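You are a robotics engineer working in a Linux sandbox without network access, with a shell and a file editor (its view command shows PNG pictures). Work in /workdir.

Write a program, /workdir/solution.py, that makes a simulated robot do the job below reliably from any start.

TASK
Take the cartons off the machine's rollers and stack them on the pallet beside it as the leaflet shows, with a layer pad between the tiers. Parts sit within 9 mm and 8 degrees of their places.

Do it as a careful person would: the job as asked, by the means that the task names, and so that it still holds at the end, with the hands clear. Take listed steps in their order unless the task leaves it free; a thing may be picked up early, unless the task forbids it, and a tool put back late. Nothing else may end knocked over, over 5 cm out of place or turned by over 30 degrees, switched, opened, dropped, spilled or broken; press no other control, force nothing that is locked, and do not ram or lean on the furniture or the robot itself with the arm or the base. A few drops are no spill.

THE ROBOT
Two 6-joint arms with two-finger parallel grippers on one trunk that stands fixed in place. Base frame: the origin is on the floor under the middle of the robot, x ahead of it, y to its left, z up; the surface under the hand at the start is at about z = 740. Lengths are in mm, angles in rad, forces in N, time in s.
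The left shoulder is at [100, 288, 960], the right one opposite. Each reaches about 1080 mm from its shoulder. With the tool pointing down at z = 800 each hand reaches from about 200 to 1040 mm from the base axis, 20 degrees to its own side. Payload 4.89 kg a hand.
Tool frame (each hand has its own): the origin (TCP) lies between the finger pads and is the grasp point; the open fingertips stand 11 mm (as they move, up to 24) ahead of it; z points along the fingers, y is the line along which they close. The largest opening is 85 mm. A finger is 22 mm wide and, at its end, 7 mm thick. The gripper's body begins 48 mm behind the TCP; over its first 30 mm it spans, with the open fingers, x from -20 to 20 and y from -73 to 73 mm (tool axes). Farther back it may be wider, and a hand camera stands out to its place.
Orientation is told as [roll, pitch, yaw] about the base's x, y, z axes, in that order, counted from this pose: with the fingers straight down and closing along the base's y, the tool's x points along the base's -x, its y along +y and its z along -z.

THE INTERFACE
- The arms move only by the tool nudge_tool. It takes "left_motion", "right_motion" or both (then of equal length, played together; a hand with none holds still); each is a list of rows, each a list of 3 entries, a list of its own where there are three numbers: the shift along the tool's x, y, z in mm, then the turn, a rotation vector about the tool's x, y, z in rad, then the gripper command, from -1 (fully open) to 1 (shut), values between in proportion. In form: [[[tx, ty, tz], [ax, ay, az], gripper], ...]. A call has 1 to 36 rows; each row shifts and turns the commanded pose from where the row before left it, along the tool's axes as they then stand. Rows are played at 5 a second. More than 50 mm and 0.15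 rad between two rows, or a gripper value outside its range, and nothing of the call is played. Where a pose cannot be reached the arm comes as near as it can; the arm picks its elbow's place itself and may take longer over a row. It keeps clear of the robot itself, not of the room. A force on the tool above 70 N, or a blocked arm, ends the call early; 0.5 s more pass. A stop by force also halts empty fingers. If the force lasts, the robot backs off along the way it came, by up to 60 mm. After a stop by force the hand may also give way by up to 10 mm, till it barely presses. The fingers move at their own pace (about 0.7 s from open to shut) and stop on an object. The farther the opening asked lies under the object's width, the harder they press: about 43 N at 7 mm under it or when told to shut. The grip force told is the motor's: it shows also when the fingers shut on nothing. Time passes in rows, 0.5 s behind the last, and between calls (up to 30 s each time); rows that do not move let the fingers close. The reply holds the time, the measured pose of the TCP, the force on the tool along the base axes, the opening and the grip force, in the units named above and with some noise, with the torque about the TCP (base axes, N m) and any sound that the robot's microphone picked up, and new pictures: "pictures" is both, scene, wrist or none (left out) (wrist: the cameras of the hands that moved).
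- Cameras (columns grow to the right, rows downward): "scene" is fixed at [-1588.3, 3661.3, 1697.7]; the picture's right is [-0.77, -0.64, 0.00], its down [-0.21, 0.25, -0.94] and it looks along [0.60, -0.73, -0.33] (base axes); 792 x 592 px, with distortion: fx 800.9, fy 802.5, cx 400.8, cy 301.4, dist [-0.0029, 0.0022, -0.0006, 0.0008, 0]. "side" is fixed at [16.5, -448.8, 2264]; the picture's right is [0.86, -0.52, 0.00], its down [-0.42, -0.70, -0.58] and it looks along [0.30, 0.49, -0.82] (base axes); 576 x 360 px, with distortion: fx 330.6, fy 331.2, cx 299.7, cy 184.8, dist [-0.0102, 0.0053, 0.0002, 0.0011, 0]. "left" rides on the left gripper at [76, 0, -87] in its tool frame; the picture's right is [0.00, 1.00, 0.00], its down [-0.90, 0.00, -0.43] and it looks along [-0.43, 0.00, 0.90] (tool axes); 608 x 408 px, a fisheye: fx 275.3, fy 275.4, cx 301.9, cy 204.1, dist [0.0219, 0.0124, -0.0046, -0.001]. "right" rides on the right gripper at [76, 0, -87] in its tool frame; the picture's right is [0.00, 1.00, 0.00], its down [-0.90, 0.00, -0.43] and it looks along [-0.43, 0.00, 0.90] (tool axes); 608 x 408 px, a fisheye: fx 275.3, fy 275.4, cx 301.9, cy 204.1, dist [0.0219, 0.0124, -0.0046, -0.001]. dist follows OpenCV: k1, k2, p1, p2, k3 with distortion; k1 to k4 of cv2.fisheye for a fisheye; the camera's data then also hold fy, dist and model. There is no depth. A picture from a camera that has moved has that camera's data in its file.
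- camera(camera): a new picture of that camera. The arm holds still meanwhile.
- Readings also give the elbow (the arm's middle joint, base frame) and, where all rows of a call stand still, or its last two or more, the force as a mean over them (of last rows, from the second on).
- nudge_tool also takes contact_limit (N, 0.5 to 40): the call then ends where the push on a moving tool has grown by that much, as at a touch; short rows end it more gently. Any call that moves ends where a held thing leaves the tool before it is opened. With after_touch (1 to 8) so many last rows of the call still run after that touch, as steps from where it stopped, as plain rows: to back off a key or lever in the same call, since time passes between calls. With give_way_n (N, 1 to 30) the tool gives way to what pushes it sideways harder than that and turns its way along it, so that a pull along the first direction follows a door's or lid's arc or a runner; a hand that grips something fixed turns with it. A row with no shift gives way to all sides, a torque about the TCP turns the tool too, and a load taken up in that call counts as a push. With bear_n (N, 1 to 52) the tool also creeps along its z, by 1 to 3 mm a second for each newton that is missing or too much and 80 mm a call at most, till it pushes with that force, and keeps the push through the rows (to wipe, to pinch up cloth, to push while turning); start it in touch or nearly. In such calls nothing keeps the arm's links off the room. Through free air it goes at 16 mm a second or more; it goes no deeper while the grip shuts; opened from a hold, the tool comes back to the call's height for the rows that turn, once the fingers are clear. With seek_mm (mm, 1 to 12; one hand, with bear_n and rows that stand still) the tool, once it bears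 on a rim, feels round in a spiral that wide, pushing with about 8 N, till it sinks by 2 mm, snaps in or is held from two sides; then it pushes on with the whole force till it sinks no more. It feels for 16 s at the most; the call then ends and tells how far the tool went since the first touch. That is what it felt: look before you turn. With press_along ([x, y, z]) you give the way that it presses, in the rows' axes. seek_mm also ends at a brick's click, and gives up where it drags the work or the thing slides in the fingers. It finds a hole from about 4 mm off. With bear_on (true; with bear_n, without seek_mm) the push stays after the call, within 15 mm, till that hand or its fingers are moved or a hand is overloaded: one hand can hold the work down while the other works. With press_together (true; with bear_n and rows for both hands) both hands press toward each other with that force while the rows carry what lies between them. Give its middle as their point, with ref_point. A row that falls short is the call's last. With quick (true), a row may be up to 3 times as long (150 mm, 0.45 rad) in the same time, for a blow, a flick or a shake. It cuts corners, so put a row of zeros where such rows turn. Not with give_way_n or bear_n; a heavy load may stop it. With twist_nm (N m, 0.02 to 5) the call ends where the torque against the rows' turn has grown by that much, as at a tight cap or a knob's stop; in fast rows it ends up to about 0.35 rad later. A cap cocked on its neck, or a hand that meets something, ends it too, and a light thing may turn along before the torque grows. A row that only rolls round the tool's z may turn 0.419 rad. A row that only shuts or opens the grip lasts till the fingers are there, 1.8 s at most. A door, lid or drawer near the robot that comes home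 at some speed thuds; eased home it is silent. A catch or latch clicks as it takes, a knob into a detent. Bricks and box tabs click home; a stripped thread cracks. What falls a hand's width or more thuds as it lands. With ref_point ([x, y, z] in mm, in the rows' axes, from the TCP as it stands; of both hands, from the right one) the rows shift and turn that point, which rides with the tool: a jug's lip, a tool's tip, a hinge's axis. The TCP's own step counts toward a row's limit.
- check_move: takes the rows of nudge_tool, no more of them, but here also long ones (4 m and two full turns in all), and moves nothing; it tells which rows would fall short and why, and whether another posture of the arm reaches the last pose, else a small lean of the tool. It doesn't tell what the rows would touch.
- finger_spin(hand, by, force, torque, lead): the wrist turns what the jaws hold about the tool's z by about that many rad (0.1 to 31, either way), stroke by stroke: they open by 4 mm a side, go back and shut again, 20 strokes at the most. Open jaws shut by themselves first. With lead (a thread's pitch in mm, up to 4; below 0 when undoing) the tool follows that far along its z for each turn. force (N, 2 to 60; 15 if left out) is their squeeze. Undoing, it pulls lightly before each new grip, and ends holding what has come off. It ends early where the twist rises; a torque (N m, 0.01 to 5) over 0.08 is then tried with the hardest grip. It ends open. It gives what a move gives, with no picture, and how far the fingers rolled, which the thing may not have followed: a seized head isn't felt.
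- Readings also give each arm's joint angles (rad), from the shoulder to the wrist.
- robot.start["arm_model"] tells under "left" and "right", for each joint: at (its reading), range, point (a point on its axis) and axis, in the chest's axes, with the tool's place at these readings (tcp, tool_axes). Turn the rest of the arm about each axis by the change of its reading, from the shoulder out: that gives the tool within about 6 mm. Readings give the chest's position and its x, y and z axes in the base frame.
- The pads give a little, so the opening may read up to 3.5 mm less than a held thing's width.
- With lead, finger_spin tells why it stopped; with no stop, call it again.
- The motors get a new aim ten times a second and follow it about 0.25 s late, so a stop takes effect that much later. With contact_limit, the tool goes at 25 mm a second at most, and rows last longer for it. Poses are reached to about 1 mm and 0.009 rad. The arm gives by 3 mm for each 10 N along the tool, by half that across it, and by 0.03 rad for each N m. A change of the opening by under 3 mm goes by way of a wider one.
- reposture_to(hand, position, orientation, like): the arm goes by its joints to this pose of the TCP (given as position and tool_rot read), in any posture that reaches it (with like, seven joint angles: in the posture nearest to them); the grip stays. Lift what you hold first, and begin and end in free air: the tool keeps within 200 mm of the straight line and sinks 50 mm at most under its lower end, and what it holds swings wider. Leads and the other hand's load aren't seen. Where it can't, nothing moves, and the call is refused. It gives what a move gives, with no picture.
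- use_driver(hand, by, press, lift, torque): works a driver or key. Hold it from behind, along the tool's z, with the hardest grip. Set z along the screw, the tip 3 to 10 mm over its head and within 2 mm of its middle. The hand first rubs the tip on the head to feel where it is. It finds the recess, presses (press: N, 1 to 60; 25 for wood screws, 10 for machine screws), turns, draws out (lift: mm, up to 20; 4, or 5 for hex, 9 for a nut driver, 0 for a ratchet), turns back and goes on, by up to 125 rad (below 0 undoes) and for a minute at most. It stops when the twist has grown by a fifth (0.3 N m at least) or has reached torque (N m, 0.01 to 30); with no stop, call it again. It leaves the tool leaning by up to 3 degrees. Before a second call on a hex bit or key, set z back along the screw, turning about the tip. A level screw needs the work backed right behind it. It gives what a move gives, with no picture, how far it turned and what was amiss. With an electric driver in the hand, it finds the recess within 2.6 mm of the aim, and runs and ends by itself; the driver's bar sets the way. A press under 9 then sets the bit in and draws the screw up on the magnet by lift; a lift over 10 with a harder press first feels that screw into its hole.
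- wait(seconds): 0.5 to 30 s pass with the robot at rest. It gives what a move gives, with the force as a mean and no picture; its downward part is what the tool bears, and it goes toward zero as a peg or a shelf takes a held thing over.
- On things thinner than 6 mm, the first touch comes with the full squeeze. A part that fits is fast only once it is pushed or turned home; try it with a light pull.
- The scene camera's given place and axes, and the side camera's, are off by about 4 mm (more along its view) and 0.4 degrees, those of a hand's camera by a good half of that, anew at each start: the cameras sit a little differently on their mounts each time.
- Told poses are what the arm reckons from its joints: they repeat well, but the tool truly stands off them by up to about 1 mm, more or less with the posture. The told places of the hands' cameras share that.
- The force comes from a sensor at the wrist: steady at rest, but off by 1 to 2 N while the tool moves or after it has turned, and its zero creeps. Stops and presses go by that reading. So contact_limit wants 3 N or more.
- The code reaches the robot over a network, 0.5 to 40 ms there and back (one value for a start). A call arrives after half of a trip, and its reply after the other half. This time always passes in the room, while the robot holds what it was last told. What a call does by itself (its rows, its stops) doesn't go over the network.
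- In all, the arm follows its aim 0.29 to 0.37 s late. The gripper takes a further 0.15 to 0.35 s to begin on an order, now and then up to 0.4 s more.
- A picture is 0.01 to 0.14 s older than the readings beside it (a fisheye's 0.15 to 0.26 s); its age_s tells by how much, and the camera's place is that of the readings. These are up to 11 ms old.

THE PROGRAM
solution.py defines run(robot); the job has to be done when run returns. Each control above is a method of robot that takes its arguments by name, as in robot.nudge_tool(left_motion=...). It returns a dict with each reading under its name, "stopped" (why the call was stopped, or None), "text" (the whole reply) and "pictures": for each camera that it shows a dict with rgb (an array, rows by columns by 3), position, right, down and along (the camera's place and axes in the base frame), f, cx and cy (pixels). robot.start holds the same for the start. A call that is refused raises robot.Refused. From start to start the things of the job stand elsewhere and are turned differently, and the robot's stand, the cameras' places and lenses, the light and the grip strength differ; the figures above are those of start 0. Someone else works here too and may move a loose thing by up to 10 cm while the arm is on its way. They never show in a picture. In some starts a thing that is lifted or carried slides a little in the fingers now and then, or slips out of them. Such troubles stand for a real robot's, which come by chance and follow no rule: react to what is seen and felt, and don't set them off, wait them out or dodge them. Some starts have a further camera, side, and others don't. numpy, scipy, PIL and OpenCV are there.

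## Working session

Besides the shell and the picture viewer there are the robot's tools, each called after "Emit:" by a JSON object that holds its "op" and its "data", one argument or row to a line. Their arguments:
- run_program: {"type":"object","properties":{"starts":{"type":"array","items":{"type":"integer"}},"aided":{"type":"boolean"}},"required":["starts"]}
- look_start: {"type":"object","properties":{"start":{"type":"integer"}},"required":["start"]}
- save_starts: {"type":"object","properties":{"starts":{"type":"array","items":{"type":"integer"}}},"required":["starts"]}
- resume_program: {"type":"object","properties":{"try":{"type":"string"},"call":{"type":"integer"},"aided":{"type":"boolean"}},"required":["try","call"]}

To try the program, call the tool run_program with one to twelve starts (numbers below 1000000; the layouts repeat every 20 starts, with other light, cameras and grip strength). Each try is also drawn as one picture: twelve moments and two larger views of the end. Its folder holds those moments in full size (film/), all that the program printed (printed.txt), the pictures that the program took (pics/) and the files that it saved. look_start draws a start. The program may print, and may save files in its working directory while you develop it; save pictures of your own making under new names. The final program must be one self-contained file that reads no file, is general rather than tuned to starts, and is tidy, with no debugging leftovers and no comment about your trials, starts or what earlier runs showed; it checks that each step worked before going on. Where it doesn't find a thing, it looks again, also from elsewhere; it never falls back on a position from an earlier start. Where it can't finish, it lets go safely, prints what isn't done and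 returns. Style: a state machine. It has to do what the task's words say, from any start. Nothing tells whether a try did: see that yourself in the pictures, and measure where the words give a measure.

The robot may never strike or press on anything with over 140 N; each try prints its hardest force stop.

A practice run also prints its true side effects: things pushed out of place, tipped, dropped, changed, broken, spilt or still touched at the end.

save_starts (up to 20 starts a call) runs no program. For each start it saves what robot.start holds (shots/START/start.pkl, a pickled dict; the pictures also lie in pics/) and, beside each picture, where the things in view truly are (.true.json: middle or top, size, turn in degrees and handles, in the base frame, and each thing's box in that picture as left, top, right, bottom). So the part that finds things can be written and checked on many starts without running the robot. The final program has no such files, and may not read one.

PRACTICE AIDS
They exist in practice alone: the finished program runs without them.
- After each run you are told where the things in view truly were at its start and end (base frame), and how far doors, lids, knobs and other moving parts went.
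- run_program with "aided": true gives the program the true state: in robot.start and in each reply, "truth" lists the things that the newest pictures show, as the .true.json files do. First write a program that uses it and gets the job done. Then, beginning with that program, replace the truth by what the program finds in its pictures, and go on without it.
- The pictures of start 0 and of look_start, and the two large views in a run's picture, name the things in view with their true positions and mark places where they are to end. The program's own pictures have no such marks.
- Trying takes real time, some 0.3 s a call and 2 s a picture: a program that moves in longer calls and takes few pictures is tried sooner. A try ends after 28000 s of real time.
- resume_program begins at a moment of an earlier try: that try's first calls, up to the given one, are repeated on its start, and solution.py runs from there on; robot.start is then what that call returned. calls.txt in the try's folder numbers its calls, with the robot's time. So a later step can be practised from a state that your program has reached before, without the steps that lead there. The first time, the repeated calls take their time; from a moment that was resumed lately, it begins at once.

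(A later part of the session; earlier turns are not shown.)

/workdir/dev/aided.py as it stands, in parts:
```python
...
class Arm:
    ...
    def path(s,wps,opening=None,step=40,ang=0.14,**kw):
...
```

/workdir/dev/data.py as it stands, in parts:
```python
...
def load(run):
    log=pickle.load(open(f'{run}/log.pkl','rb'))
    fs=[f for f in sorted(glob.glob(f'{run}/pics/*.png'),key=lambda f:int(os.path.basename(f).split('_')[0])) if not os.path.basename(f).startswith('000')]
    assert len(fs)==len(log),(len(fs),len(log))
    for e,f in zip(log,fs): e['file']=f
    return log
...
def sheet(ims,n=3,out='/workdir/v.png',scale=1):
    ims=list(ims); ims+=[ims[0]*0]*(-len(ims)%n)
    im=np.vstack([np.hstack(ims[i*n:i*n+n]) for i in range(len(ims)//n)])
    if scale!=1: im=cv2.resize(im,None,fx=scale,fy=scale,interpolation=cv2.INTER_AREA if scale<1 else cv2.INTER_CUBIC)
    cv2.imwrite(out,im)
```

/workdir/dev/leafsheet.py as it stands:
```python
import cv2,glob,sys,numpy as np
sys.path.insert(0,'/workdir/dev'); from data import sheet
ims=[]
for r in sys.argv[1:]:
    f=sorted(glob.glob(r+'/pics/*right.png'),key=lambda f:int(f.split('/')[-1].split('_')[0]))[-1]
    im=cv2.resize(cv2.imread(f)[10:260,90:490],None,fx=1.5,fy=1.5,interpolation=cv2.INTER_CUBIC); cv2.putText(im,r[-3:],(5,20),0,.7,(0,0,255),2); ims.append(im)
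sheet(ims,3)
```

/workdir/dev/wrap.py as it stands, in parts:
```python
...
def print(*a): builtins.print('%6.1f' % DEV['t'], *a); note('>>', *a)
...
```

Emit:
{"op": "run_program", "data": {
  "starts": [132,115,116,117,119],
  "aided": true
}}

```text
start 132: the program ran to its end; ended at 587 s after 390 calls; force stops 0; side effects: none; picture: runs/015_start132/film.png
truly, at the start (base frame, mm): small brown carton middle [447.0, 232.0, 816.0], turned 0.0 degrees; small brown carton middle [683.0, 232.0, 816.0], turned 1.0 degrees; small brown carton middle [565.0, 484.0, 816.0], turned 1.0 degrees; small brown carton middle [447.0, 400.0, 816.0], turned 1.0 degrees; layer pad middle [470.0, -325.0, 751.0], turned 6.0 degrees; small brown carton middle [683.0, 484.0, 816.0], turned 1.0 degrees; small brown carton middle [565.0, 400.0, 816.0], turned 1.0 degrees; small brown carton middle [447.0, 316.0, 816.0], turned 1.0 degrees; small brown carton middle [565.0, 316.0, 816.0], turned 0.0 degrees; layer pad middle [674.0, -264.0, 751.0], turned -86.0 degrees; small white carton middle [447.0, 484.0, 812.0], turned 1.0 degrees; small white carton middle [565.0, 232.0, 812.0], turned 1.0 degrees; small white carton middle [683.0, 400.0, 812.0], turned 0.0 degrees; small white carton middle [683.0, 316.0, 812.0], turned -1.0 degrees; small pallet middle [585.0, 18.0, 759.0], turned -90.0 degrees
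truly, at the end (base frame, mm): small brown carton middle [642.0, -10.0, 802.0], turned -90.0 degrees; small brown carton middle [559.0, -40.0, 802.0], turned 0.0 degrees; small brown carton middle [642.0, 45.0, 853.0], turned -90.0 degrees; small brown carton middle [528.0, -10.0, 853.0], turned -90.0 degrees; layer pad middle [584.0, 18.0, 888.0], turned 0.0 degrees; small brown carton middle [558.0, 75.0, 853.0], turned 0.0 degrees; small brown carton middle [612.0, -40.0, 853.0], turned 1.0 degrees; small brown carton middle [528.0, 45.0, 802.0], turned -90.0 degrees; small brown carton middle [612.0, 75.0, 802.0], turned 1.0 degrees; layer pad middle [585.0, 18.0, 837.0], turned -90.0 degrees; small white carton middle [612.0, 75.0, 900.0], turned 0.0 degrees; small white carton middle [642.0, -9.0, 900.0], turned -90.0 degrees; small white carton middle [528.0, 45.0, 900.0], turned -90.0 degrees; small white carton middle [558.0, -39.0, 900.0], turned 0.0 degrees; leaflet middle [886.0, -323.0, 873.0], turned -88.0 degrees
 578.6 The stack is built.

start 115: the program ran to its end; ended at 731 s after 493 calls; force stops 0; side effects: none; picture: runs/015_start115/film.png
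truly, at the start (base frame, mm): small brown carton middle [497.0, 82.0, 816.0], turned 0.0 degrees; small brown carton middle [733.0, 82.0, 816.0], turned 1.0 degrees; small brown carton middle [615.0, 334.0, 816.0], turned 1.0 degrees; small brown carton middle [497.0, 250.0, 816.0], turned 1.0 degrees; layer pad middle [524.0, -452.0, 751.0], turned -99.0 degrees; small brown carton middle [733.0, 334.0, 816.0], turned 1.0 degrees; small brown carton middle [615.0, 250.0, 816.0], turned 1.0 degrees; small brown carton middle [497.0, 166.0, 816.0], turned 1.0 degrees; small brown carton middle [615.0, 166.0, 816.0], turned 0.0 degrees; layer pad middle [726.0, -387.0, 751.0], turned -88.0 degrees; small white carton middle [497.0, 334.0, 812.0], turned 1.0 degrees; small white carton middle [615.0, 82.0, 812.0], turned 1.0 degrees; small white carton middle [733.0, 250.0, 812.0], turned 0.0 degrees; small white carton middle [733.0, 166.0, 812.0], turned -1.0 degrees; small pallet middle [635.0, -132.0, 759.0], turned -90.0 degrees
truly, at the end (base frame, mm): small brown carton middle [691.0, -160.0, 802.0], turned -90.0 degrees; small brown carton middle [608.0, -189.0, 802.0], turned 0.0 degrees; small brown carton middle [691.0, -106.0, 853.0], turned -91.0 degrees; small brown carton middle [578.0, -159.0, 853.0], turned -90.0 degrees; layer pad middle [635.0, -132.0, 888.0], turned -90.0 degrees; small brown carton middle [606.0, -75.0, 853.0], turned 0.0 degrees; small brown carton middle [662.0, -189.0, 853.0], turned 0.0 degrees; small brown carton middle [578.0, -105.0, 802.0], turned -90.0 degrees; small brown carton middle [663.0, -75.0, 802.0], turned 0.0 degrees; layer pad middle [635.0, -132.0, 837.0], turned -90.0 degrees; small white carton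 middle [661.0, -75.0, 900.0], turned 0.0 degrees; small white carton middle [692.0, -159.0, 900.0], turned -90.0 degrees; small white carton middle [578.0, -105.0, 900.0], turned -90.0 degrees; small white carton middle [607.0, -189.0, 900.0], turned 0.0 degrees; leaflet middle [953.0, -299.0, 873.0], turned -83.0 degrees
 302.4 The brown carton slipped out of the fingers.
 348.2 The brown carton has slid in the fingers.
 383.8 The brown carton slipped out of the fingers.
 457.3 The brown carton slipped out of the fingers.
 722.9 The stack is built.

start 116: the program ran to its end; ended at 863 s after 560 calls; force stops 0; side effects: none; picture: runs/015_start116/film.png
truly, at the start (base frame, mm): small brown carton middle [547.0, 132.0, 816.0], turned 0.0 degrees; small brown carton middle [783.0, 132.0, 816.0], turned 1.0 degrees; small brown carton middle [665.0, 384.0, 816.0], turned 1.0 degrees; small brown carton middle [547.0, 300.0, 816.0], turned 1.0 degrees; layer pad middle [568.0, -387.0, 751.0], turned -98.0 degrees; small brown carton middle [783.0, 384.0, 816.0], turned 1.0 degrees; small brown carton middle [665.0, 300.0, 816.0], turned 1.0 degrees; small brown carton middle [547.0, 216.0, 816.0], turned 1.0 degrees; small brown carton middle [665.0, 216.0, 816.0], turned 0.0 degrees; layer pad middle [768.0, -463.0, 751.0], turned -91.0 degrees; small white carton middle [547.0, 384.0, 812.0], turned 1.0 degrees; small white carton middle [665.0, 132.0, 812.0], turned 1.0 degrees; small white carton middle [783.0, 300.0, 812.0], turned 0.0 degrees; small white carton middle [783.0, 216.0, 812.0], turned -1.0 degrees; small pallet middle [685.0, -82.0, 759.0], turned -90.0 degrees; leaflet middle [991.0, -205.0, 873.0], turned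 -93.0 degrees
truly, at the end (base frame, mm): small brown carton middle [743.0, -110.0, 802.0], turned -90.0 degrees; small brown carton middle [659.0, -138.0, 802.0], turned 0.0 degrees; small brown carton middle [743.0, -56.0, 853.0], turned -90.0 degrees; small brown carton middle [628.0, -111.0, 853.0], turned -90.0 degrees; layer pad middle [685.0, -83.0, 837.0], turned -90.0 degrees; small brown carton middle [659.0, -24.0, 853.0], turned -180.0 degrees; small brown carton middle [713.0, -138.0, 853.0], turned 0.0 degrees; small brown carton middle [630.0, -56.0, 802.0], turned -90.0 degrees; small brown carton middle [713.0, -25.0, 802.0], turned 0.0 degrees; layer pad middle [684.0, -83.0, 888.0], turned -90.0 degrees; small white carton middle [659.0, -139.0, 900.0], turned 0.0 degrees; small white carton middle [743.0, -110.0, 900.0], turned -90.0 degrees; small white carton middle [713.0, -25.0, 900.0], turned 0.0 degrees; small white carton middle [628.0, -55.0, 900.0], turned -90.0 degrees; leaflet middle [991.0, -205.0, 873.0], turned -93.0 degrees
 103.9 The brown carton has slid in the fingers.
 143.9 The brown carton has slid in the fingers.
 276.6 The brown carton slipped out of the fingers.
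 419.4 The brown carton slipped out of the fingers.
 559.2 The brown carton slipped out of the fingers.
 853.6 The stack is built.

start 117: the program ran to its end; ended at 634 s after 436 calls; force stops 0; side effects: none; picture: runs/015_start117/film.png
truly, at the start (base frame, mm): small brown carton middle [497.0, 182.0, 816.0], turned 0.0 degrees; small brown carton middle [733.0, 182.0, 816.0], turned 1.0 degrees; small brown carton middle [615.0, 434.0, 816.0], turned 1.0 degrees; small brown carton middle [497.0, 350.0, 816.0], turned 1.0 degrees; layer pad middle [517.0, -396.0, 751.0], turned -175.0 degrees; small brown carton middle [733.0, 434.0, 816.0], turned 1.0 degrees; small brown carton middle [615.0, 350.0, 816.0], turned 1.0 degrees; small brown carton middle [497.0, 266.0, 816.0], turned 1.0 degrees; small brown carton middle [615.0, 266.0, 816.0], turned 0.0 degrees; layer pad middle [777.0, -286.0, 751.0], turned -177.0 degrees; small white carton middle [497.0, 434.0, 812.0], turned 1.0 degrees; small white carton middle [615.0, 182.0, 812.0], turned 1.0 degrees; small white carton middle [733.0, 350.0, 812.0], turned 0.0 degrees; small white carton middle [733.0, 266.0, 812.0], turned -1.0 degrees; small pallet middle [635.0, -32.0, 759.0], turned -90.0 degrees
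truly, at the end (base frame, mm): small brown carton middle [692.0, -60.0, 802.0], turned -90.0 degrees; small brown carton middle [609.0, -90.0, 802.0], turned 0.0 degrees; small brown carton middle [691.0, -5.0, 853.0], turned -90.0 degrees; small brown carton middle [577.0, -60.0, 853.0], turned -90.0 degrees; layer pad middle [634.0, -33.0, 888.0], turned -180.0 degrees; small brown carton middle [608.0, 24.0, 853.0], turned 1.0 degrees; small brown carton middle [663.0, -90.0, 853.0], turned 0.0 degrees; small brown carton middle [577.0, -6.0, 802.0], turned -90.0 degrees; small brown carton middle [663.0, 25.0, 802.0], turned 0.0 degrees; layer pad middle [635.0, -33.0, 837.0], turned 180.0 degrees; small white carton middle [663.0, 25.0, 900.0], turned 0.0 degrees; small white carton middle [691.0, -59.0, 900.0], turned -90.0 degrees; small white carton middle [577.0, -6.0, 900.0], turned -90.0 degrees; small white carton middle [608.0, -90.0, 900.0], turned 0.0 degrees; leaflet middle [1000.0, -330.0, 873.0], turned -88.0 degrees
 142.4 The brown carton has slid in the fingers.
 177.9 The brown carton has slid in the fingers.
 181.1 The brown carton has slid in the fingers.
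 251.3 The fingers did not close on the pad.
 333.0 The brown carton has slid in the fingers.
 610.3 The white carton has slid in the fingers.
 625.9 The stack is built.

start 119: the program ran to its end; ended at 618 s after 435 calls; force stops 0; side effects: none; picture: runs/015_start119/film.png
truly, at the start (base frame, mm): small brown carton middle [397.0, 182.0, 816.0], turned 0.0 degrees; small brown carton middle [633.0, 182.0, 816.0], turned 1.0 degrees; small brown carton middle [515.0, 434.0, 816.0], turned 1.0 degrees; small brown carton middle [397.0, 350.0, 816.0], turned 1.0 degrees; layer pad middle [436.0, -263.0, 751.0], turned 179.0 degrees; small brown carton middle [633.0, 434.0, 816.0], turned 1.0 degrees; small brown carton middle [515.0, 350.0, 816.0], turned 1.0 degrees; small brown carton middle [397.0, 266.0, 816.0], turned 1.0 degrees; small brown carton middle [515.0, 266.0, 816.0], turned 0.0 degrees; layer pad middle [664.0, -320.0, 751.0], turned 85.0 degrees; small white carton middle [397.0, 434.0, 812.0], turned 1.0 degrees; small white carton middle [515.0, 182.0, 812.0], turned 1.0 degrees; small white carton middle [633.0, 350.0, 812.0], turned 0.0 degrees; small white carton middle [633.0, 266.0, 812.0], turned -1.0 degrees; small pallet middle [535.0, -32.0, 759.0], turned -90.0 degrees; leaflet middle [888.0, -236.0, 873.0], turned -91.0 degrees
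truly, at the end (base frame, mm): small brown carton middle [592.0, -60.0, 802.0], turned -90.0 degrees; small brown carton middle [509.0, -89.0, 802.0], turned 0.0 degrees; small brown carton middle [592.0, -5.0, 853.0], turned -90.0 degrees; small brown carton middle [477.0, -60.0, 853.0], turned -90.0 degrees; layer pad middle [535.0, -32.0, 837.0], turned 180.0 degrees; small brown carton middle [509.0, 24.0, 853.0], turned 0.0 degrees; small brown carton middle [562.0, -90.0, 853.0], turned 0.0 degrees; small brown carton middle [478.0, -5.0, 802.0], turned -90.0 degrees; small brown carton middle [562.0, 25.0, 802.0], turned 0.0 degrees; layer pad middle [536.0, -31.0, 888.0], turned 89.0 degrees; small white carton middle [562.0, 24.0, 900.0], turned 0.0 degrees; small white carton middle [592.0, -59.0, 900.0], turned -90.0 degrees; small white carton middle [477.0, -5.0, 900.0], turned -90.0 degrees; small white carton middle [508.0, -90.0, 900.0], turned 0.0 degrees; leaflet middle [888.0, -236.0, 873.0], turned -91.0 degrees
 139.2 The brown carton has slid in the fingers.
 268.3 The brown carton slipped out of the fingers.
 382.5 The brown carton has slid in the fingers.
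 553.3 The left arm stopped: the hand did not get to its aim
 554.1 The left arm stopped: the hand did not get to its aim
 610.5 The stack is built.
```

```bash
cd /workdir; for s in 115 116; do echo == $s; grep -E -A9 "slipped" runs/015_start$s/out.txt | grep -E "search|slipped|plan|NONE" | cut -c1-200; done; echo; grep -H -E "CHECK |SOUND|STOPPED" runs/015_*/out.txt | cut -c10-220; python3 dev/leafsheet.py runs/015_start115 runs/015_start116 runs/015_start117 runs/015_start119; for k in 0 1 2 3; do echo; grep -v "drag" /tmp/sc$k.txt | grep -E "False|NONE|Error" ; grep -c True /tmp/sc$k.txt; done
```

```text
== 115
 302.4 >> The brown carton slipped out of the fingers.
 321.8   search [47, 48, 49, 50] brown carton ('30.2', 'brown [-21.5 378.  816. ] yaw -175 tilt 0', 'cl 0.52/113', 'err [-0.2 -0.1  0. ] yaw -0.5 tilt 0/0')
 383.8 >> The brown carton slipped out of the fingers.
 403.4   search [59, 60, 61, 62] brown carton ('32.0', 'brown [-22.2 461.4 816.8] yaw 7 tilt 1', 'cl 0.55/101', 'err [ 0.3 -0.7  0.8] yaw 0.3 tilt 1/0')
 457.3 >> The brown carton slipped out of the fingers.
 477.0   search [70, 71, 72, 73] brown carton ('38.6', 'brown [ 96.8 464.8 816.9] yaw 0 tilt 2', 'cl 0.52/135', 'err [-0.7 -0.6  0.9] yaw -0.5 tilt 2/0')
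== 116
 276.6 >> The brown carton slipped out of the fingers.
 297.8   search [44, 45, 46, 47] brown carton ('44.0', 'brown [-116.6  286.7  816. ] yaw -36 tilt 0', 'cl 0.56/133', 'err [ 0.8 -0.5  0. ] yaw -0.6 tilt 0/0')
 419.4 >> The brown carton slipped out of the fingers.
 439.6   search [66, 67, 68, 69] brown carton None
 439.6   follow [66, 67, 68, 69] NONE white [ 97.6 382.4 812. ] yaw 179 tilt 0 cl 0.15/140 err [ 18.  115.1   0. ] yaw -4.7 tilt 0/0
 439.6   follow [66, 67, 68, 69] NONE white [ 97.1 297.4 812. ] yaw 179 tilt 0 cl 0.17/146 err [17.4 30.1  0. ] yaw -5.2 tilt 0/0
 439.6   search [66, 67, 68, 69] brown carton None
 439.6   search [66, 67, 68, 69] white carton ('45.2', 'white [ 79.4 267.7 812. ] yaw 4 tilt 0', 'cl 0.55/140', 'err [-0.2  0.4  0. ] yaw 0.0 tilt 0/0')
 559.2 >> The brown carton slipped out of the fingers.
 580.6   search [83, 84, 85, 86] brown carton ('35.3', 'brown [  5.8 386.7 817.2] yaw 124 tilt 1', 'cl 0.52/121', 'err [ 0.2 -1.5  1.2] yaw -0.1 tilt 1/0')

start115/out.txt: 302.4 STOPPED stopped in row 8 (left hand): the held thing left the tool; the commanded pose is now the measured one
start115/out.txt: 383.8 STOPPED stopped in row 9 (left hand): the held thing left the tool; the commanded pose is now the measured one
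start115/out.txt: 457.3 STOPPED stopped in row 7 (left hand): the held thing left the tool; the commanded pose is now the measured one
start116/out.txt: 276.6 STOPPED stopped in row 16 (left hand): the held thing left the tool; the commanded pose is now the measured one
start116/out.txt: 419.4 STOPPED stopped in row 11 (left hand): the held thing left the tool; the commanded pose is now the measured one
start116/out.txt: 512.0 CHECK left hand would fall short: row 2 (row 2: joint 3 at its end (1 is at the shoulder); short by 7.0 mm and 0.052 rad; no clear posture reaches the last pose from here; it does with th
start116/out.txt: 559.2 STOPPED stopped in row 17 (left hand): the held thing left the tool; the commanded pose is now the measured one
start117/out.txt: 264.0 CHECK right hand would fall short: row 2 (row 2: joint 3 at its end (1 is at the shoulder); short by 18.0 mm and 0.105 rad; no clear posture reaches the last pose from here; it does with 
start119/out.txt: 268.3 STOPPED stopped in row 8 (left hand): the held thing left the tool; the commanded pose is now the measured one

behind [135. -20. 770.] yaw 90 tilt 90 False 0 extra
      NONE 55s
13

behind [135. -20. 770.] yaw 90 tilt 90 False 0 extra
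      NONE 129s
13

behind [135. -20. 770.] yaw 90 tilt 90 False 0 extra
      NONE 101s
13

behind [135. -20. 770.] yaw 90 tilt 90 False 0 extra
      NONE 51s
13
```

```bash
cd /workdir && awk '$1>535 && $1<570' runs/015_start119/out.txt | cut -c1-190; echo; grep -B2 -A2 "has slid" runs/015_start11[679]/out.txt | grep -E "hold|slid" | cut -c15-150
```

```text
 535.3 INSPECT call 373 cpu 78
 536.3   follow [84] white [ 56.8 -27.6 900. ] yaw -90 tilt 0 moved 0.7 cl 0.67/22 err [ 0.3 -0.9  0. ] yaw -0.3 tilt 0/0
 536.3   follow [84] white [-26.9 -57.3 900. ] yaw 0 tilt 0 moved 0.4 cl 0.70/32 err [0.5 0.5 0. ] yaw 0.1 tilt 0/0
 536.3 CHOOSE call 375 cpu 79
 536.3   plan left white [ 97.3 382.6 812. ] yaw -0 tilt 0 hold [ 0.  0. 10.] open 68.0 lean 0.00 0.00 yaw -0.01 -1.57 -> white [-57.  27. 900.] yaw -90 tilt 0
 536.3 APPROACH call 376 cpu 79
 542.0   follow [85] white [ 97.8 382.7 812. ] yaw -1 tilt 0 moved 0.6 cl 0.73/36 err [1.1 0.4 0. ] yaw -0.5 tilt 0/0
 542.0 GRASP call 379 cpu 79
 548.8   hold 86 1.1 [-0.   0.8 10. ] pitch 0.8 err [ 1.2  0.7 -0.1] yaw 0.3 tilt 0/0
 548.8 CARRY call 384 cpu 80
 553.3 >> The left arm stopped: the hand did not get to its aim
 553.3 RECOVER call 386 cpu 80
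 554.1 >> The left arm stopped: the hand did not get to its aim
 554.1 RECOVER call 388 cpu 80
 555.9   hold 87 22.1 [-2.3  0.9 27.1] pitch 15.1 err [ 1.  -0.2 -0.6] yaw -0.3 tilt 14/14
 555.9 CARRY call 392 cpu 81
 559.2   hold 88 0.7 [-2.8  0.8 27.4] pitch 14.6 err [ 1.6 -0.2 -0.3] yaw 0.1 tilt 1/0
 564.6   hold 89 0.7 [-2.8  0.9 26.8] pitch 15.1 err [ 1.1 -1.1 -0.2] yaw -0.4 tilt 0/0
 564.6   target white [-57.  27. 900.] yaw -90 tilt 0 lean 0.26
 564.6 SET_DOWN call 400 cpu 83
 569.2   dz 0.3
 569.2 RELEASE call 401 cpu 83

116/out.txt- 103.9   hold 16 3.9 [-0.2 -0.  14.8] pitch -0.0 err [ 0.6  0.4 -1.1] yaw 0.4 tilt 1/1
116/out.txt: 103.9 >> The brown carton has slid in the fingers.
116/out.txt- 107.5   hold 17 0.4 [-0.3 -0.2 14.9] pitch 0.1 err [ 0.2  0.2 -1.9] yaw -0.2 tilt 0/0
116/out.txt- 136.9   hold 22 1.7 [ 0.5  0.4 11. ] pitch -1.5 err [ 0.9  0.2 -0.9] yaw 0.1 tilt 1/0
116/out.txt- 143.9   hold 23 7.1 [ 0.8 -0.4 17.7] pitch 0.5 err [-0.9 -1.1 -0.6] yaw -0.2 tilt 1/0
116/out.txt: 143.9 >> The brown carton has slid in the fingers.
116/out.txt- 147.2   hold 24 0.8 [ 1.  -0.8 17.4] pitch 0.4 err [-0.9 -1.1 -0.4] yaw 0.3 tilt 1/1
117/out.txt- 135.3   hold 21 1.8 [ 0.   0.4 11.6] pitch -0.8 err [-0.5 -0.1 -1.9] yaw -0.0 tilt 0/1
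117/out.txt- 142.4   hold 22 3.1 [0.5 0.3 9.5] pitch 1.3 err [-2.  -0.2  0.1] yaw -0.6 tilt 3/2
117/out.txt: 142.4 >> The brown carton has slid in the fingers.
117/out.txt- 145.6   hold 23 2.2 [0.5 0.4 9.7] pitch -0.9 err [-2.7 -0.6 -0.3] yaw 0.4 tilt 3/2
117/out.txt- 177.9   hold 28 3.9 [ 2.5 -0.  11.1] pitch 3.8 err [-0.1  2.9 -1. ] yaw 0.3 tilt 3/1
117/out.txt: 177.9 >> The brown carton has slid in the fingers.
117/out.txt- 181.1   hold 29 3.4 [ 0.2  0.4 11.2] pitch 1.3 err [ 0.  -0.  -0.8] yaw -0.1 tilt 2/4
117/out.txt: 181.1 >> The brown carton has slid in the fingers.
117/out.txt- 184.4   hold 30 0.4 [ 0.3  0.1 11.1] pitch 1.1 err [-0.1  0.6 -0.8] yaw -0.1 tilt 0/1
117/out.txt- 328.1   hold 51 3.0 [ 0.3  0.1 14. ] pitch 1.3 err [-0.4 -0.2 -3.5] yaw 0.2 tilt 2/1
117/out.txt- 333.0   hold 52 3.0 [-0.1  0.5 11.2] pitch 0.2 err [-0.9 -0.3 -0.7] yaw -0.3 tilt 0/0
117/out.txt: 333.0 >> The brown carton has slid in the fingers.
117/out.txt- 336.2   hold 53 0.8 [ 0.5  0.4 11. ] pitch 0.6 err [-0.7  0.5 -0.2] yaw 0.1 tilt 0/0
117/out.txt- 602.7   hold 93 0.9 [-14.8   0.3  11. ] pitch 0.6 err [-0.6 -0.4 -0.2] yaw 0.0 tilt 1/2
117/out.txt- 610.3   hold 94 4.4 [-13.9   1.1  13.3] pitch -3.2 err [-1.4  0.2 -1.8] yaw -0.1 tilt 4/3
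117/out.txt: 610.3 >> The white carton has slid in the fingers.
117/out.txt- 613.8   hold 95 0.7 [-13.9   0.5  13.1] pitch -3.4 err [-1.7 -0.1 -1.4] yaw -0.1 tilt 0/1
119/out.txt- 132.0   hold 21 1.2 [ 1.   0.6 11. ] pitch 0.1 err [ 1.3  0.8 -0.8] yaw 0.1 tilt 1/1
119/out.txt- 139.2   hold 22 4.9 [ 0.3  0.6 15.7] pitch -0.6 err [0.7 0.4 1.5] yaw -0.6 tilt 1/0
119/out.txt: 139.2 >> The brown carton has slid in the fingers.
119/out.txt- 142.4   hold 23 1.1 [ 0.8  0.2 16. ] pitch 0.3 err [-0.3 -0.5  1.1] yaw 0.1 tilt 1/1
119/out.txt- 382.5   hold 60 6.9 [ 0.6  0.6 16.9] pitch 0.2 err [0.9 0.5 1. ] yaw 0.1 tilt 1/1
119/out.txt: 382.5 >> The brown carton has slid in the fingers.
119/out.txt- 385.8   hold 61 0.6 [ 0.8  0.6 16.9] pitch -0.4 err [1.4 0.3 0.8] yaw 0.1 tilt 1/1
```

View /workdir/v.png

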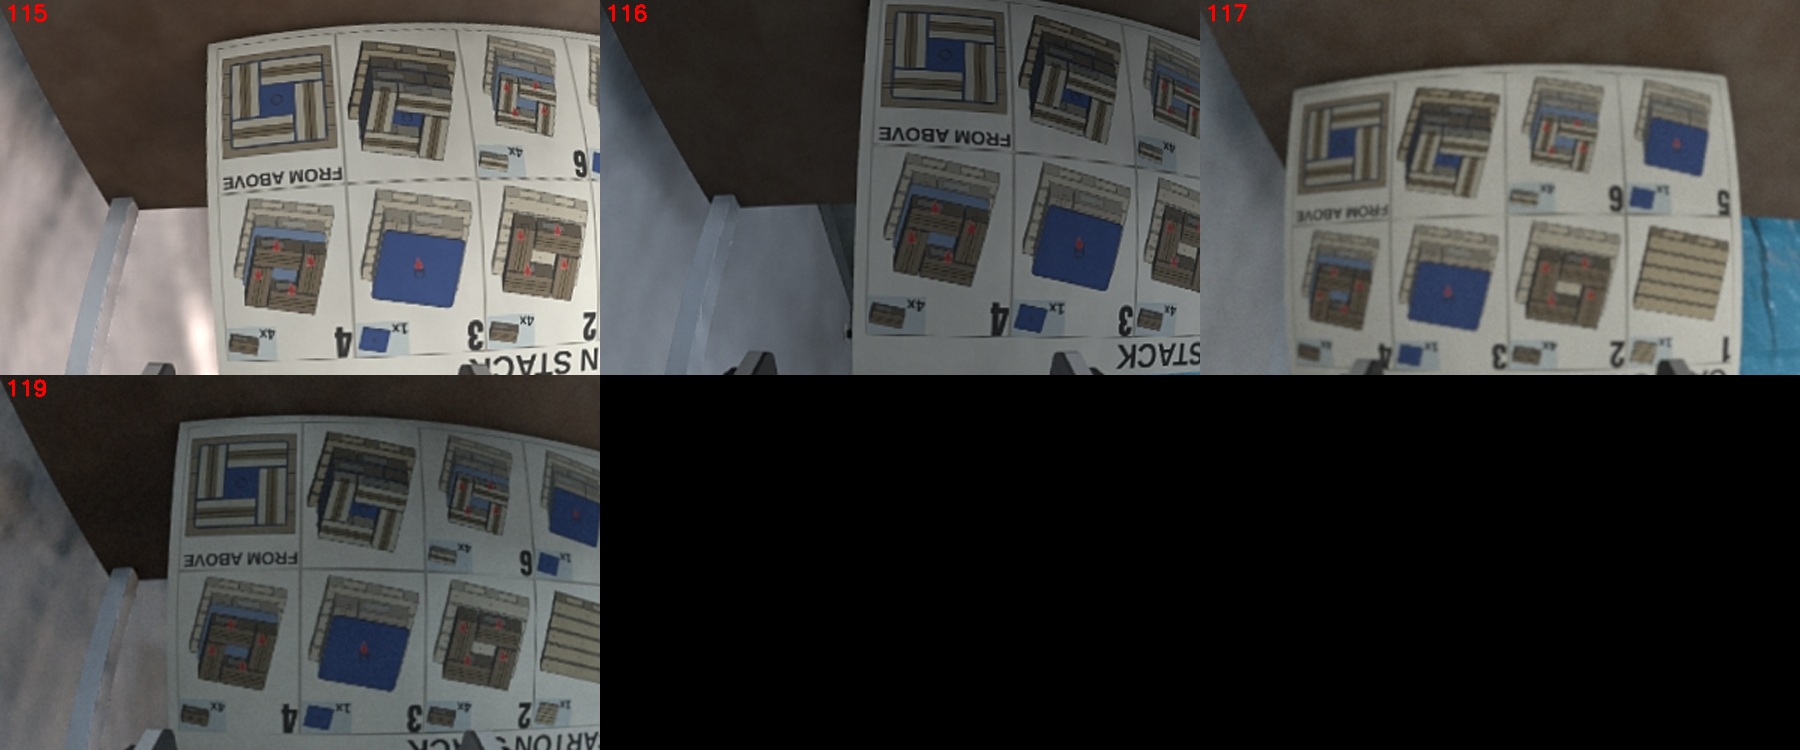

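```bash
cd /workdir; awk '$1>410 && $1<530' runs/015_start116/out.txt | grep -v "follow.*moved 0" | cut -c1-200 | head -50; cat > solution.py <<'EOF'
def run(robot):
    print(robot.start['text'])
    for c in ('left',):
        r = robot.camera(camera=c)
    print(robot.wait(seconds=1)['text'])
EOF
sed -n 383,390p runs/015_start119/calls.txt
```

```text
 415.7   hold 65 2.5 [15.5 -0.7 10.4] pitch 1.9 err [-0.7 -0.3 -0.6] yaw -0.2 tilt 2/0
 415.7 CARRY call 290 cpu 64
 419.4 STOPPED stopped in row 11 (left hand): the held thing left the tool; the commanded pose is now the measured one
 419.4 >> The brown carton slipped out of the fingers.
 419.4 RECOVER call 292 cpu 64
 420.6 CHOOSE call 294 cpu 64
 420.6 SEARCH call 294 cpu 64
 439.6   search [66, 67, 68, 69] brown carton None
 439.6   follow [66, 67, 68, 69] NONE white [ 97.6 382.4 812. ] yaw 179 tilt 0 cl 0.15/140 err [ 18.  115.1   0. ] yaw -4.7 tilt 0/0
 439.6   follow [66, 67, 68, 69] NONE white [ 97.1 297.4 812. ] yaw 179 tilt 0 cl 0.17/146 err [17.4 30.1  0. ] yaw -5.2 tilt 0/0
 439.6   search [66, 67, 68, 69] brown carton None
 439.6   search [66, 67, 68, 69] white carton ('45.2', 'white [ 79.4 267.7 812. ] yaw 4 tilt 0', 'cl 0.55/140', 'err [-0.2  0.4  0. ] yaw 0.0 tilt 0/0')
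 439.6   search [66, 67, 68, 69] brown carton ('16.2', 'brown [ 77.6 347.7 817.5] yaw -25 tilt 92', 'cl 0.43/83', 'err [-0.  -0.6  0.5] yaw -10.0 tilt 92/90')
 439.6   search [66, 67, 68, 69] white carton ('27.7', 'white [ 93.7 218.6 812. ] yaw -176 tilt 0', 'cl 0.60/73', 'err [0.  0.3 0. ] yaw -0.1 tilt 0/0')
 439.6   search [66, 67, 68, 69] brown carton ('16.2', 'brown [ 77.7 347.7 817.4] yaw 152 tilt 92', 'cl 0.43/83', 'err [ 0.  -0.6  0.4] yaw -12.6 tilt 92/90')
 439.6 CHOOSE call 310 cpu 95
 473.3   plan left brown [ 77.7 347.8 817.4] yaw 155 tilt 92 hold [ 0.  0. 15.] open 66.0 lean 0.75 0.83 yaw -0.26 -1.57 -> brown [ 80. 610. 795.] yaw 180 tilt 90
 473.3 APPROACH call 312 cpu 96
 479.9   follow [70] white [ 81.6 267.7 812. ] yaw 4 tilt 0 moved 2.2 cl 0.53/43 err [2.  0.4 0. ] yaw -0.2 tilt 0/0
 479.9 GRASP call 315 cpu 96
 486.7   hold 71 2.2 [-0.5 -0.7 14.7] pitch 41.0 err [0.4 0.2 1.1] yaw -66.2 tilt 91/90
 486.7 CARRY call 320 cpu 97
 493.0   hold 72 1.9 [ 1.   0.1 14.9] pitch 41.5 err [0.4 0.4 1.3] yaw -78.1 tilt 90/90
 493.0   target brown [ 80. 610. 795.] yaw 180 tilt 90 lean 0.85
 493.0 SET_DOWN call 324 cpu 97
 495.6   dz 1.8
 495.6 RELEASE call 325 cpu 97
 498.2 INSPECT call 327 cpu 97
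 499.2 CHOOSE call 329 cpu 97
 499.2 SEARCH call 329 cpu 97
 512.0 CHECK left hand would fall short: row 2 (row 2: joint 3 at its end (1 is at the shoulder); short by 7.0 mm and 0.052 rad; no clear posture reaches the last pose from here; it does with the tool
 516.6   search [74, 75, 76] brown carton ('22.9', 'brown [ 79.9 611.1 795.6] yaw 179 tilt 90', 'cl 0.61/59', 'err [ 0.4 -0.2  0.6] yaw -59.5 tilt 90/90')
 516.6 CHOOSE call 342 cpu 101
 516.6   plan left brown [ 79.9 611.1 795.7] yaw 179 tilt 90 hold [ 0.  0. 10.] open 68.0 lean 0.90 0.67 yaw -0.01 -0.00 -> brown [ 80. 610. 764.] yaw 180 tilt 0
 516.6 APPROACH call 343 cpu 101
 526.0 GRASP call 346 cpu 101
383 548.8 s wait
384 548.8 s camera
385 549.7 s check_move
386 553.3 s nudge_tool
387 553.3 s check_move
388 554.1 s nudge_tool
389 554.1 s check_move
390 554.9 s nudge_tool
```

Emit:
{"op": "resume_program", "data": {
  "try": "runs/015_start119",
  "call": 386
}}

```text
start 119: the program ran to its end; ended at 555 s after 2 calls; force stops 0; side effects: tier3 carton3 is still touched; picture: runs/016_start119/film.png
truly, at the start (base frame, mm): small brown carton middle [397.0, 182.0, 816.0], turned 0.0 degrees; small brown carton middle [633.0, 182.0, 816.0], turned 1.0 degrees; small brown carton middle [515.0, 434.0, 816.0], turned 1.0 degrees; small brown carton middle [397.0, 350.0, 816.0], turned 1.0 degrees; layer pad middle [436.0, -263.0, 751.0], turned 179.0 degrees; small brown carton middle [633.0, 434.0, 816.0], turned 1.0 degrees; small brown carton middle [515.0, 350.0, 816.0], turned 1.0 degrees; small brown carton middle [397.0, 266.0, 816.0], turned 1.0 degrees; small brown carton middle [515.0, 266.0, 816.0], turned 0.0 degrees; layer pad middle [664.0, -320.0, 751.0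], turned 85.0 degrees; small white carton middle [397.0, 434.0, 812.0], turned 1.0 degrees; small white carton middle [515.0, 182.0, 812.0], turned 1.0 degrees; small white carton middle [633.0, 350.0, 812.0], turned 0.0 degrees; small white carton middle [633.0, 266.0, 812.0], turned -1.0 degrees; small pallet middle [535.0, -32.0, 759.0], turned -90.0 degrees; leaflet middle [888.0, -236.0, 873.0], turned -91.0 degrees
truly, at the end (base frame, mm): small brown carton middle [592.0, -60.0, 802.0], turned -90.0 degrees; small brown carton middle [509.0, -89.0, 802.0], turned 0.0 degrees; small brown carton middle [592.0, -5.0, 853.0], turned -90.0 degrees; small brown carton middle [477.0, -60.0, 853.0], turned -90.0 degrees; layer pad middle [535.0, -32.0, 837.0], turned 180.0 degrees; small brown carton middle [509.0, 24.0, 853.0], turned 0.0 degrees; small brown carton middle [562.0, -90.0, 853.0], turned 0.0 degrees; small brown carton middle [478.0, -5.0, 802.0], turned -90.0 degrees; small brown carton middle [562.0, 25.0, 802.0], turned 0.0 degrees; layer pad middle [535.0, -31.0, 888.0], turned 89.0 degrees; small white carton middle [397.0, 434.0, 812.0], turned 1.0 degrees; small white carton middle [592.0, -59.0, 900.0], turned -90.0 degrees; small white carton middle [473.0, 187.0, 823.0], turned -90.0 degrees; small white carton middle [508.0, -90.0, 900.0], turned 0.0 degrees; small pallet middle [535.0, -32.0, 759.0], turned -90.0 degrees
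t: 553.3
left_position: [474.2, 189.3, 849.9]
left_tool_rot: [0.01, 0.005, -1.571]
left_force: [7.4, 18.6, 19.5]
left_moment: [0.97, -0.38, 0.28]
left_opening: 49.7
left_grip_force: 22.5
left_joint angles: [0.225, 0.201, 0.0, 2.185, 2.395, 1.578, -1.346]
left_elbow: [140.9, 394.0, 1375.8]
right_position: [430.6, -421.9, 1088.1]
right_tool_rot: [0.005, 0.001, 0.002]
right_force: [-0.7, 0.0, -0.5]
right_moment: [0.0, -0.1, -0.04]
right_opening: 85.2
right_grip_force: 0.0
right_joint angles: [-0.379, -0.347, 0.0, 1.993, 1.642, 1.567, -0.38]
right_elbow: [-72.1, -360.1, 1360.0]
left joints allow a turn about the tool's z of: [1.571, -4.363]
chest position: [-0.1, 0.3, 960.0]
chest axes: [[1.0, 0.0, 0.0001], [0.0, 1.0, -0.0003], [-0.0001, 0.0003, 1.0]]
t: 554.8
left_position: [473.2, 189.4, 850.0]
left_tool_rot: [0.009, 0.005, -1.572]
left_force: [6.8, 18.0, 18.5]
left_mean force: [7.64, 18.33, 18.43]
left_moment: [1.05, -0.4, 0.27]
left_opening: 49.2
left_grip_force: 23.0
left_joint angles: [0.227, 0.199, 0.0, 2.187, 2.395, 1.578, -1.346]
left_elbow: [139.9, 394.0, 1377.0]
right_position: [430.7, -421.7, 1088.1]
right_tool_rot: [0.005, 0.001, 0.002]
right_force: [-0.6, -0.2, -0.4]
right_mean force: [-0.52, -0.23, -0.46]
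right_moment: [0.01, -0.1, -0.04]
right_opening: 85.2
right_grip_force: 0.0
right_joint angles: [-0.379, -0.347, 0.0, 1.993, 1.642, 1.566, -0.38]
right_elbow: [-72.1, -360.1, 1360.0]
chest position: [-0.0, 0.5, 960.0]
chest axes: [[1.0, 0.0, 0.0], [0.0, 1.0, -0.0004], [0.0, 0.0004, 1.0]]
```

```bash
cd /workdir && python3 - <<'EOF'
import cv2,glob,sys
sys.path.insert(0,'dev'); from data import *
L=load('runs/015_start119'); L2=load('runs/015_start116')
ims=[cv2.imread(L[86]['file']),cv2.imread(sorted(glob.glob('runs/016_start119/pics/*left.png'))[-1]),cv2.imread(L[87]['file'])]+[cv2.imread(L2[i]['file']) for i in (66,67,70,72,73,77)]
sheet(ims,3)
EOF
awk '$1>515 && $1<600' runs/015_start116/out.txt | cut -c1-200 | head -40
```

```text
 516.6   search [74, 75, 76] brown carton ('22.9', 'brown [ 79.9 611.1 795.6] yaw 179 tilt 90', 'cl 0.61/59', 'err [ 0.4 -0.2  0.6] yaw -59.5 tilt 90/90')
 516.6   follow [74, 75, 76] brown [ 80.  611.1 795.6] yaw 179 tilt 90 moved 0.1 cl 0.61/59 err [ 0.4 -0.2  0.6] yaw -59.5 tilt 90/90
 516.6   follow [74, 75, 76] brown [ 79.9 611.1 795.7] yaw 179 tilt 90 moved 0.1 cl 0.61/59 err [ 0.4 -0.2  0.7] yaw -59.5 tilt 90/90
 516.6 CHOOSE call 342 cpu 101
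 516.6   plan left brown [ 79.9 611.1 795.7] yaw 179 tilt 90 hold [ 0.  0. 10.] open 68.0 lean 0.90 0.67 yaw -0.01 -0.00 -> brown [ 80. 610. 764.] yaw 180 tilt 0
 516.6 APPROACH call 343 cpu 101
 526.0   follow [77] brown [ 80.7 610.9 795.7] yaw 179 tilt 90 moved 0.8 cl 0.70/34 err [ 1.1 -0.4  0.7] yaw -59.8 tilt 90/90
 526.0 GRASP call 346 cpu 101
 532.5   hold 78 2.6 [-0.4 -1.2 11.6] pitch 36.7 err [ 1.2 -0.9 -0.4] yaw -1.0 tilt 88/89
 532.5 CARRY call 351 cpu 102
 537.6   hold 79 2.4 [ 0.7 -0.7 10.2] pitch 38.2 err [-0.8 -0.9  1.2] yaw -0.5 tilt 2/2
 537.6   target brown [ 80. 610. 764.] yaw 180 tilt 0 lean 0.67
 537.6 SET_DOWN call 355 cpu 103
 540.5   dz 2.6
 540.5 RELEASE call 356 cpu 103
 543.1 INSPECT call 358 cpu 103
 544.1   follow [80] brown [ 79.6 610.8 764. ] yaw 180 tilt 0 moved 0.9 cl 0.62/29 err [-1.  -0.5  0. ] yaw -0.0 tilt 0/0
 544.1 CHOOSE call 360 cpu 103
 544.1   plan left brown [ 79.6 610.8 764. ] yaw 180 tilt 0 hold [14.  0. 10.] open 68.0 lean 0.00 0.00 yaw -0.00 -0.00 -> brown [-27.  57. 853.] yaw 180 tilt 0
 544.1 APPROACH call 361 cpu 103
 547.8   follow [81] brown [ 80.1 610.7 764. ] yaw -180 tilt 0 moved 0.5 cl 0.70/29 err [-0.5 -0.6  0. ] yaw 0.1 tilt 0/0
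 547.8 GRASP call 364 cpu 103
 554.6   hold 82 1.1 [13.8 -0.3 10.3] pitch -1.0 err [-0.1 -0.6  0.3] yaw 0.0 tilt 1/0
 554.6 CARRY call 369 cpu 104
 559.2 STOPPED stopped in row 17 (left hand): the held thing left the tool; the commanded pose is now the measured one
 559.2 >> The brown carton slipped out of the fingers.
 559.2 RECOVER call 371 cpu 104
 560.4 CHOOSE call 373 cpu 104
 560.4 SEARCH call 373 cpu 104
 580.6   search [83, 84, 85, 86] brown carton ('35.3', 'brown [  5.8 386.7 817.2] yaw 124 tilt 1', 'cl 0.52/121', 'err [ 0.2 -1.5  1.2] yaw -0.1 tilt 1/0')
 580.6   follow [83, 84, 85, 86] brown [  5.8 386.7 817.2] yaw 124 tilt 1 moved 0.0 cl 0.52/121 err [ 0.2 -1.5  1.2] yaw -0.1 tilt 1/0
 580.6   follow [83, 84, 85, 86] white [ 93.3 218.4 812. ] yaw -176 tilt 0 moved 0.2 cl 0.52/111 err [-0.4  0.1  0. ] yaw -0.2 tilt 0/0
 580.6   follow [83, 84, 85, 86] white [ 79.4 267.6 812. ] yaw 4 tilt 0 moved 2.2 cl 0.54/143 err [-0.2  0.3  0. ] yaw 0.0 tilt 0/0
 580.6   follow [83, 84, 85, 86] white [-20.7 214.  812. ] yaw 0 tilt 0 moved 0.4 cl 0.58/135 err [-0.4  0.7  0. ] yaw 0.0 tilt 0/0
 580.6   follow [83, 84, 85, 86] brown [  5.8 386.7 817.2] yaw 124 tilt 1 moved 0.0 cl 0.52/121 err [ 0.2 -1.5  1.2] yaw -0.1 tilt 1/0
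 580.6   follow [83, 84, 85, 86] white [ 93.3 218.5 812. ] yaw -176 tilt 0 moved 0.0 cl 0.52/112 err [-0.4  0.2  0. ] yaw -0.1 tilt 0/0
 580.6   follow [83, 84, 85, 86] white [ 79.5 267.6 812. ] yaw 4 tilt 0 moved 0.0 cl 0.54/143 err [-0.2  0.3  0. ] yaw 0.0 tilt 0/0
 580.6   follow [83, 84, 85, 86] white [-20.7 214.  812. ] yaw 0 tilt 0 moved 0.0 cl 0.58/135 err [-0.4  0.7  0. ] yaw 0.1 tilt 0/0
 580.6 CHOOSE call 389 cpu 111
 580.6   plan left brown [  5.8 386.7 817.2] yaw 124 tilt 1 hold [14.  0. 10.] open 68.0 lean 0.02 0.00 yaw -0.98 -0.00 -> brown [-27.  57. 853.] yaw 180 tilt 0
```

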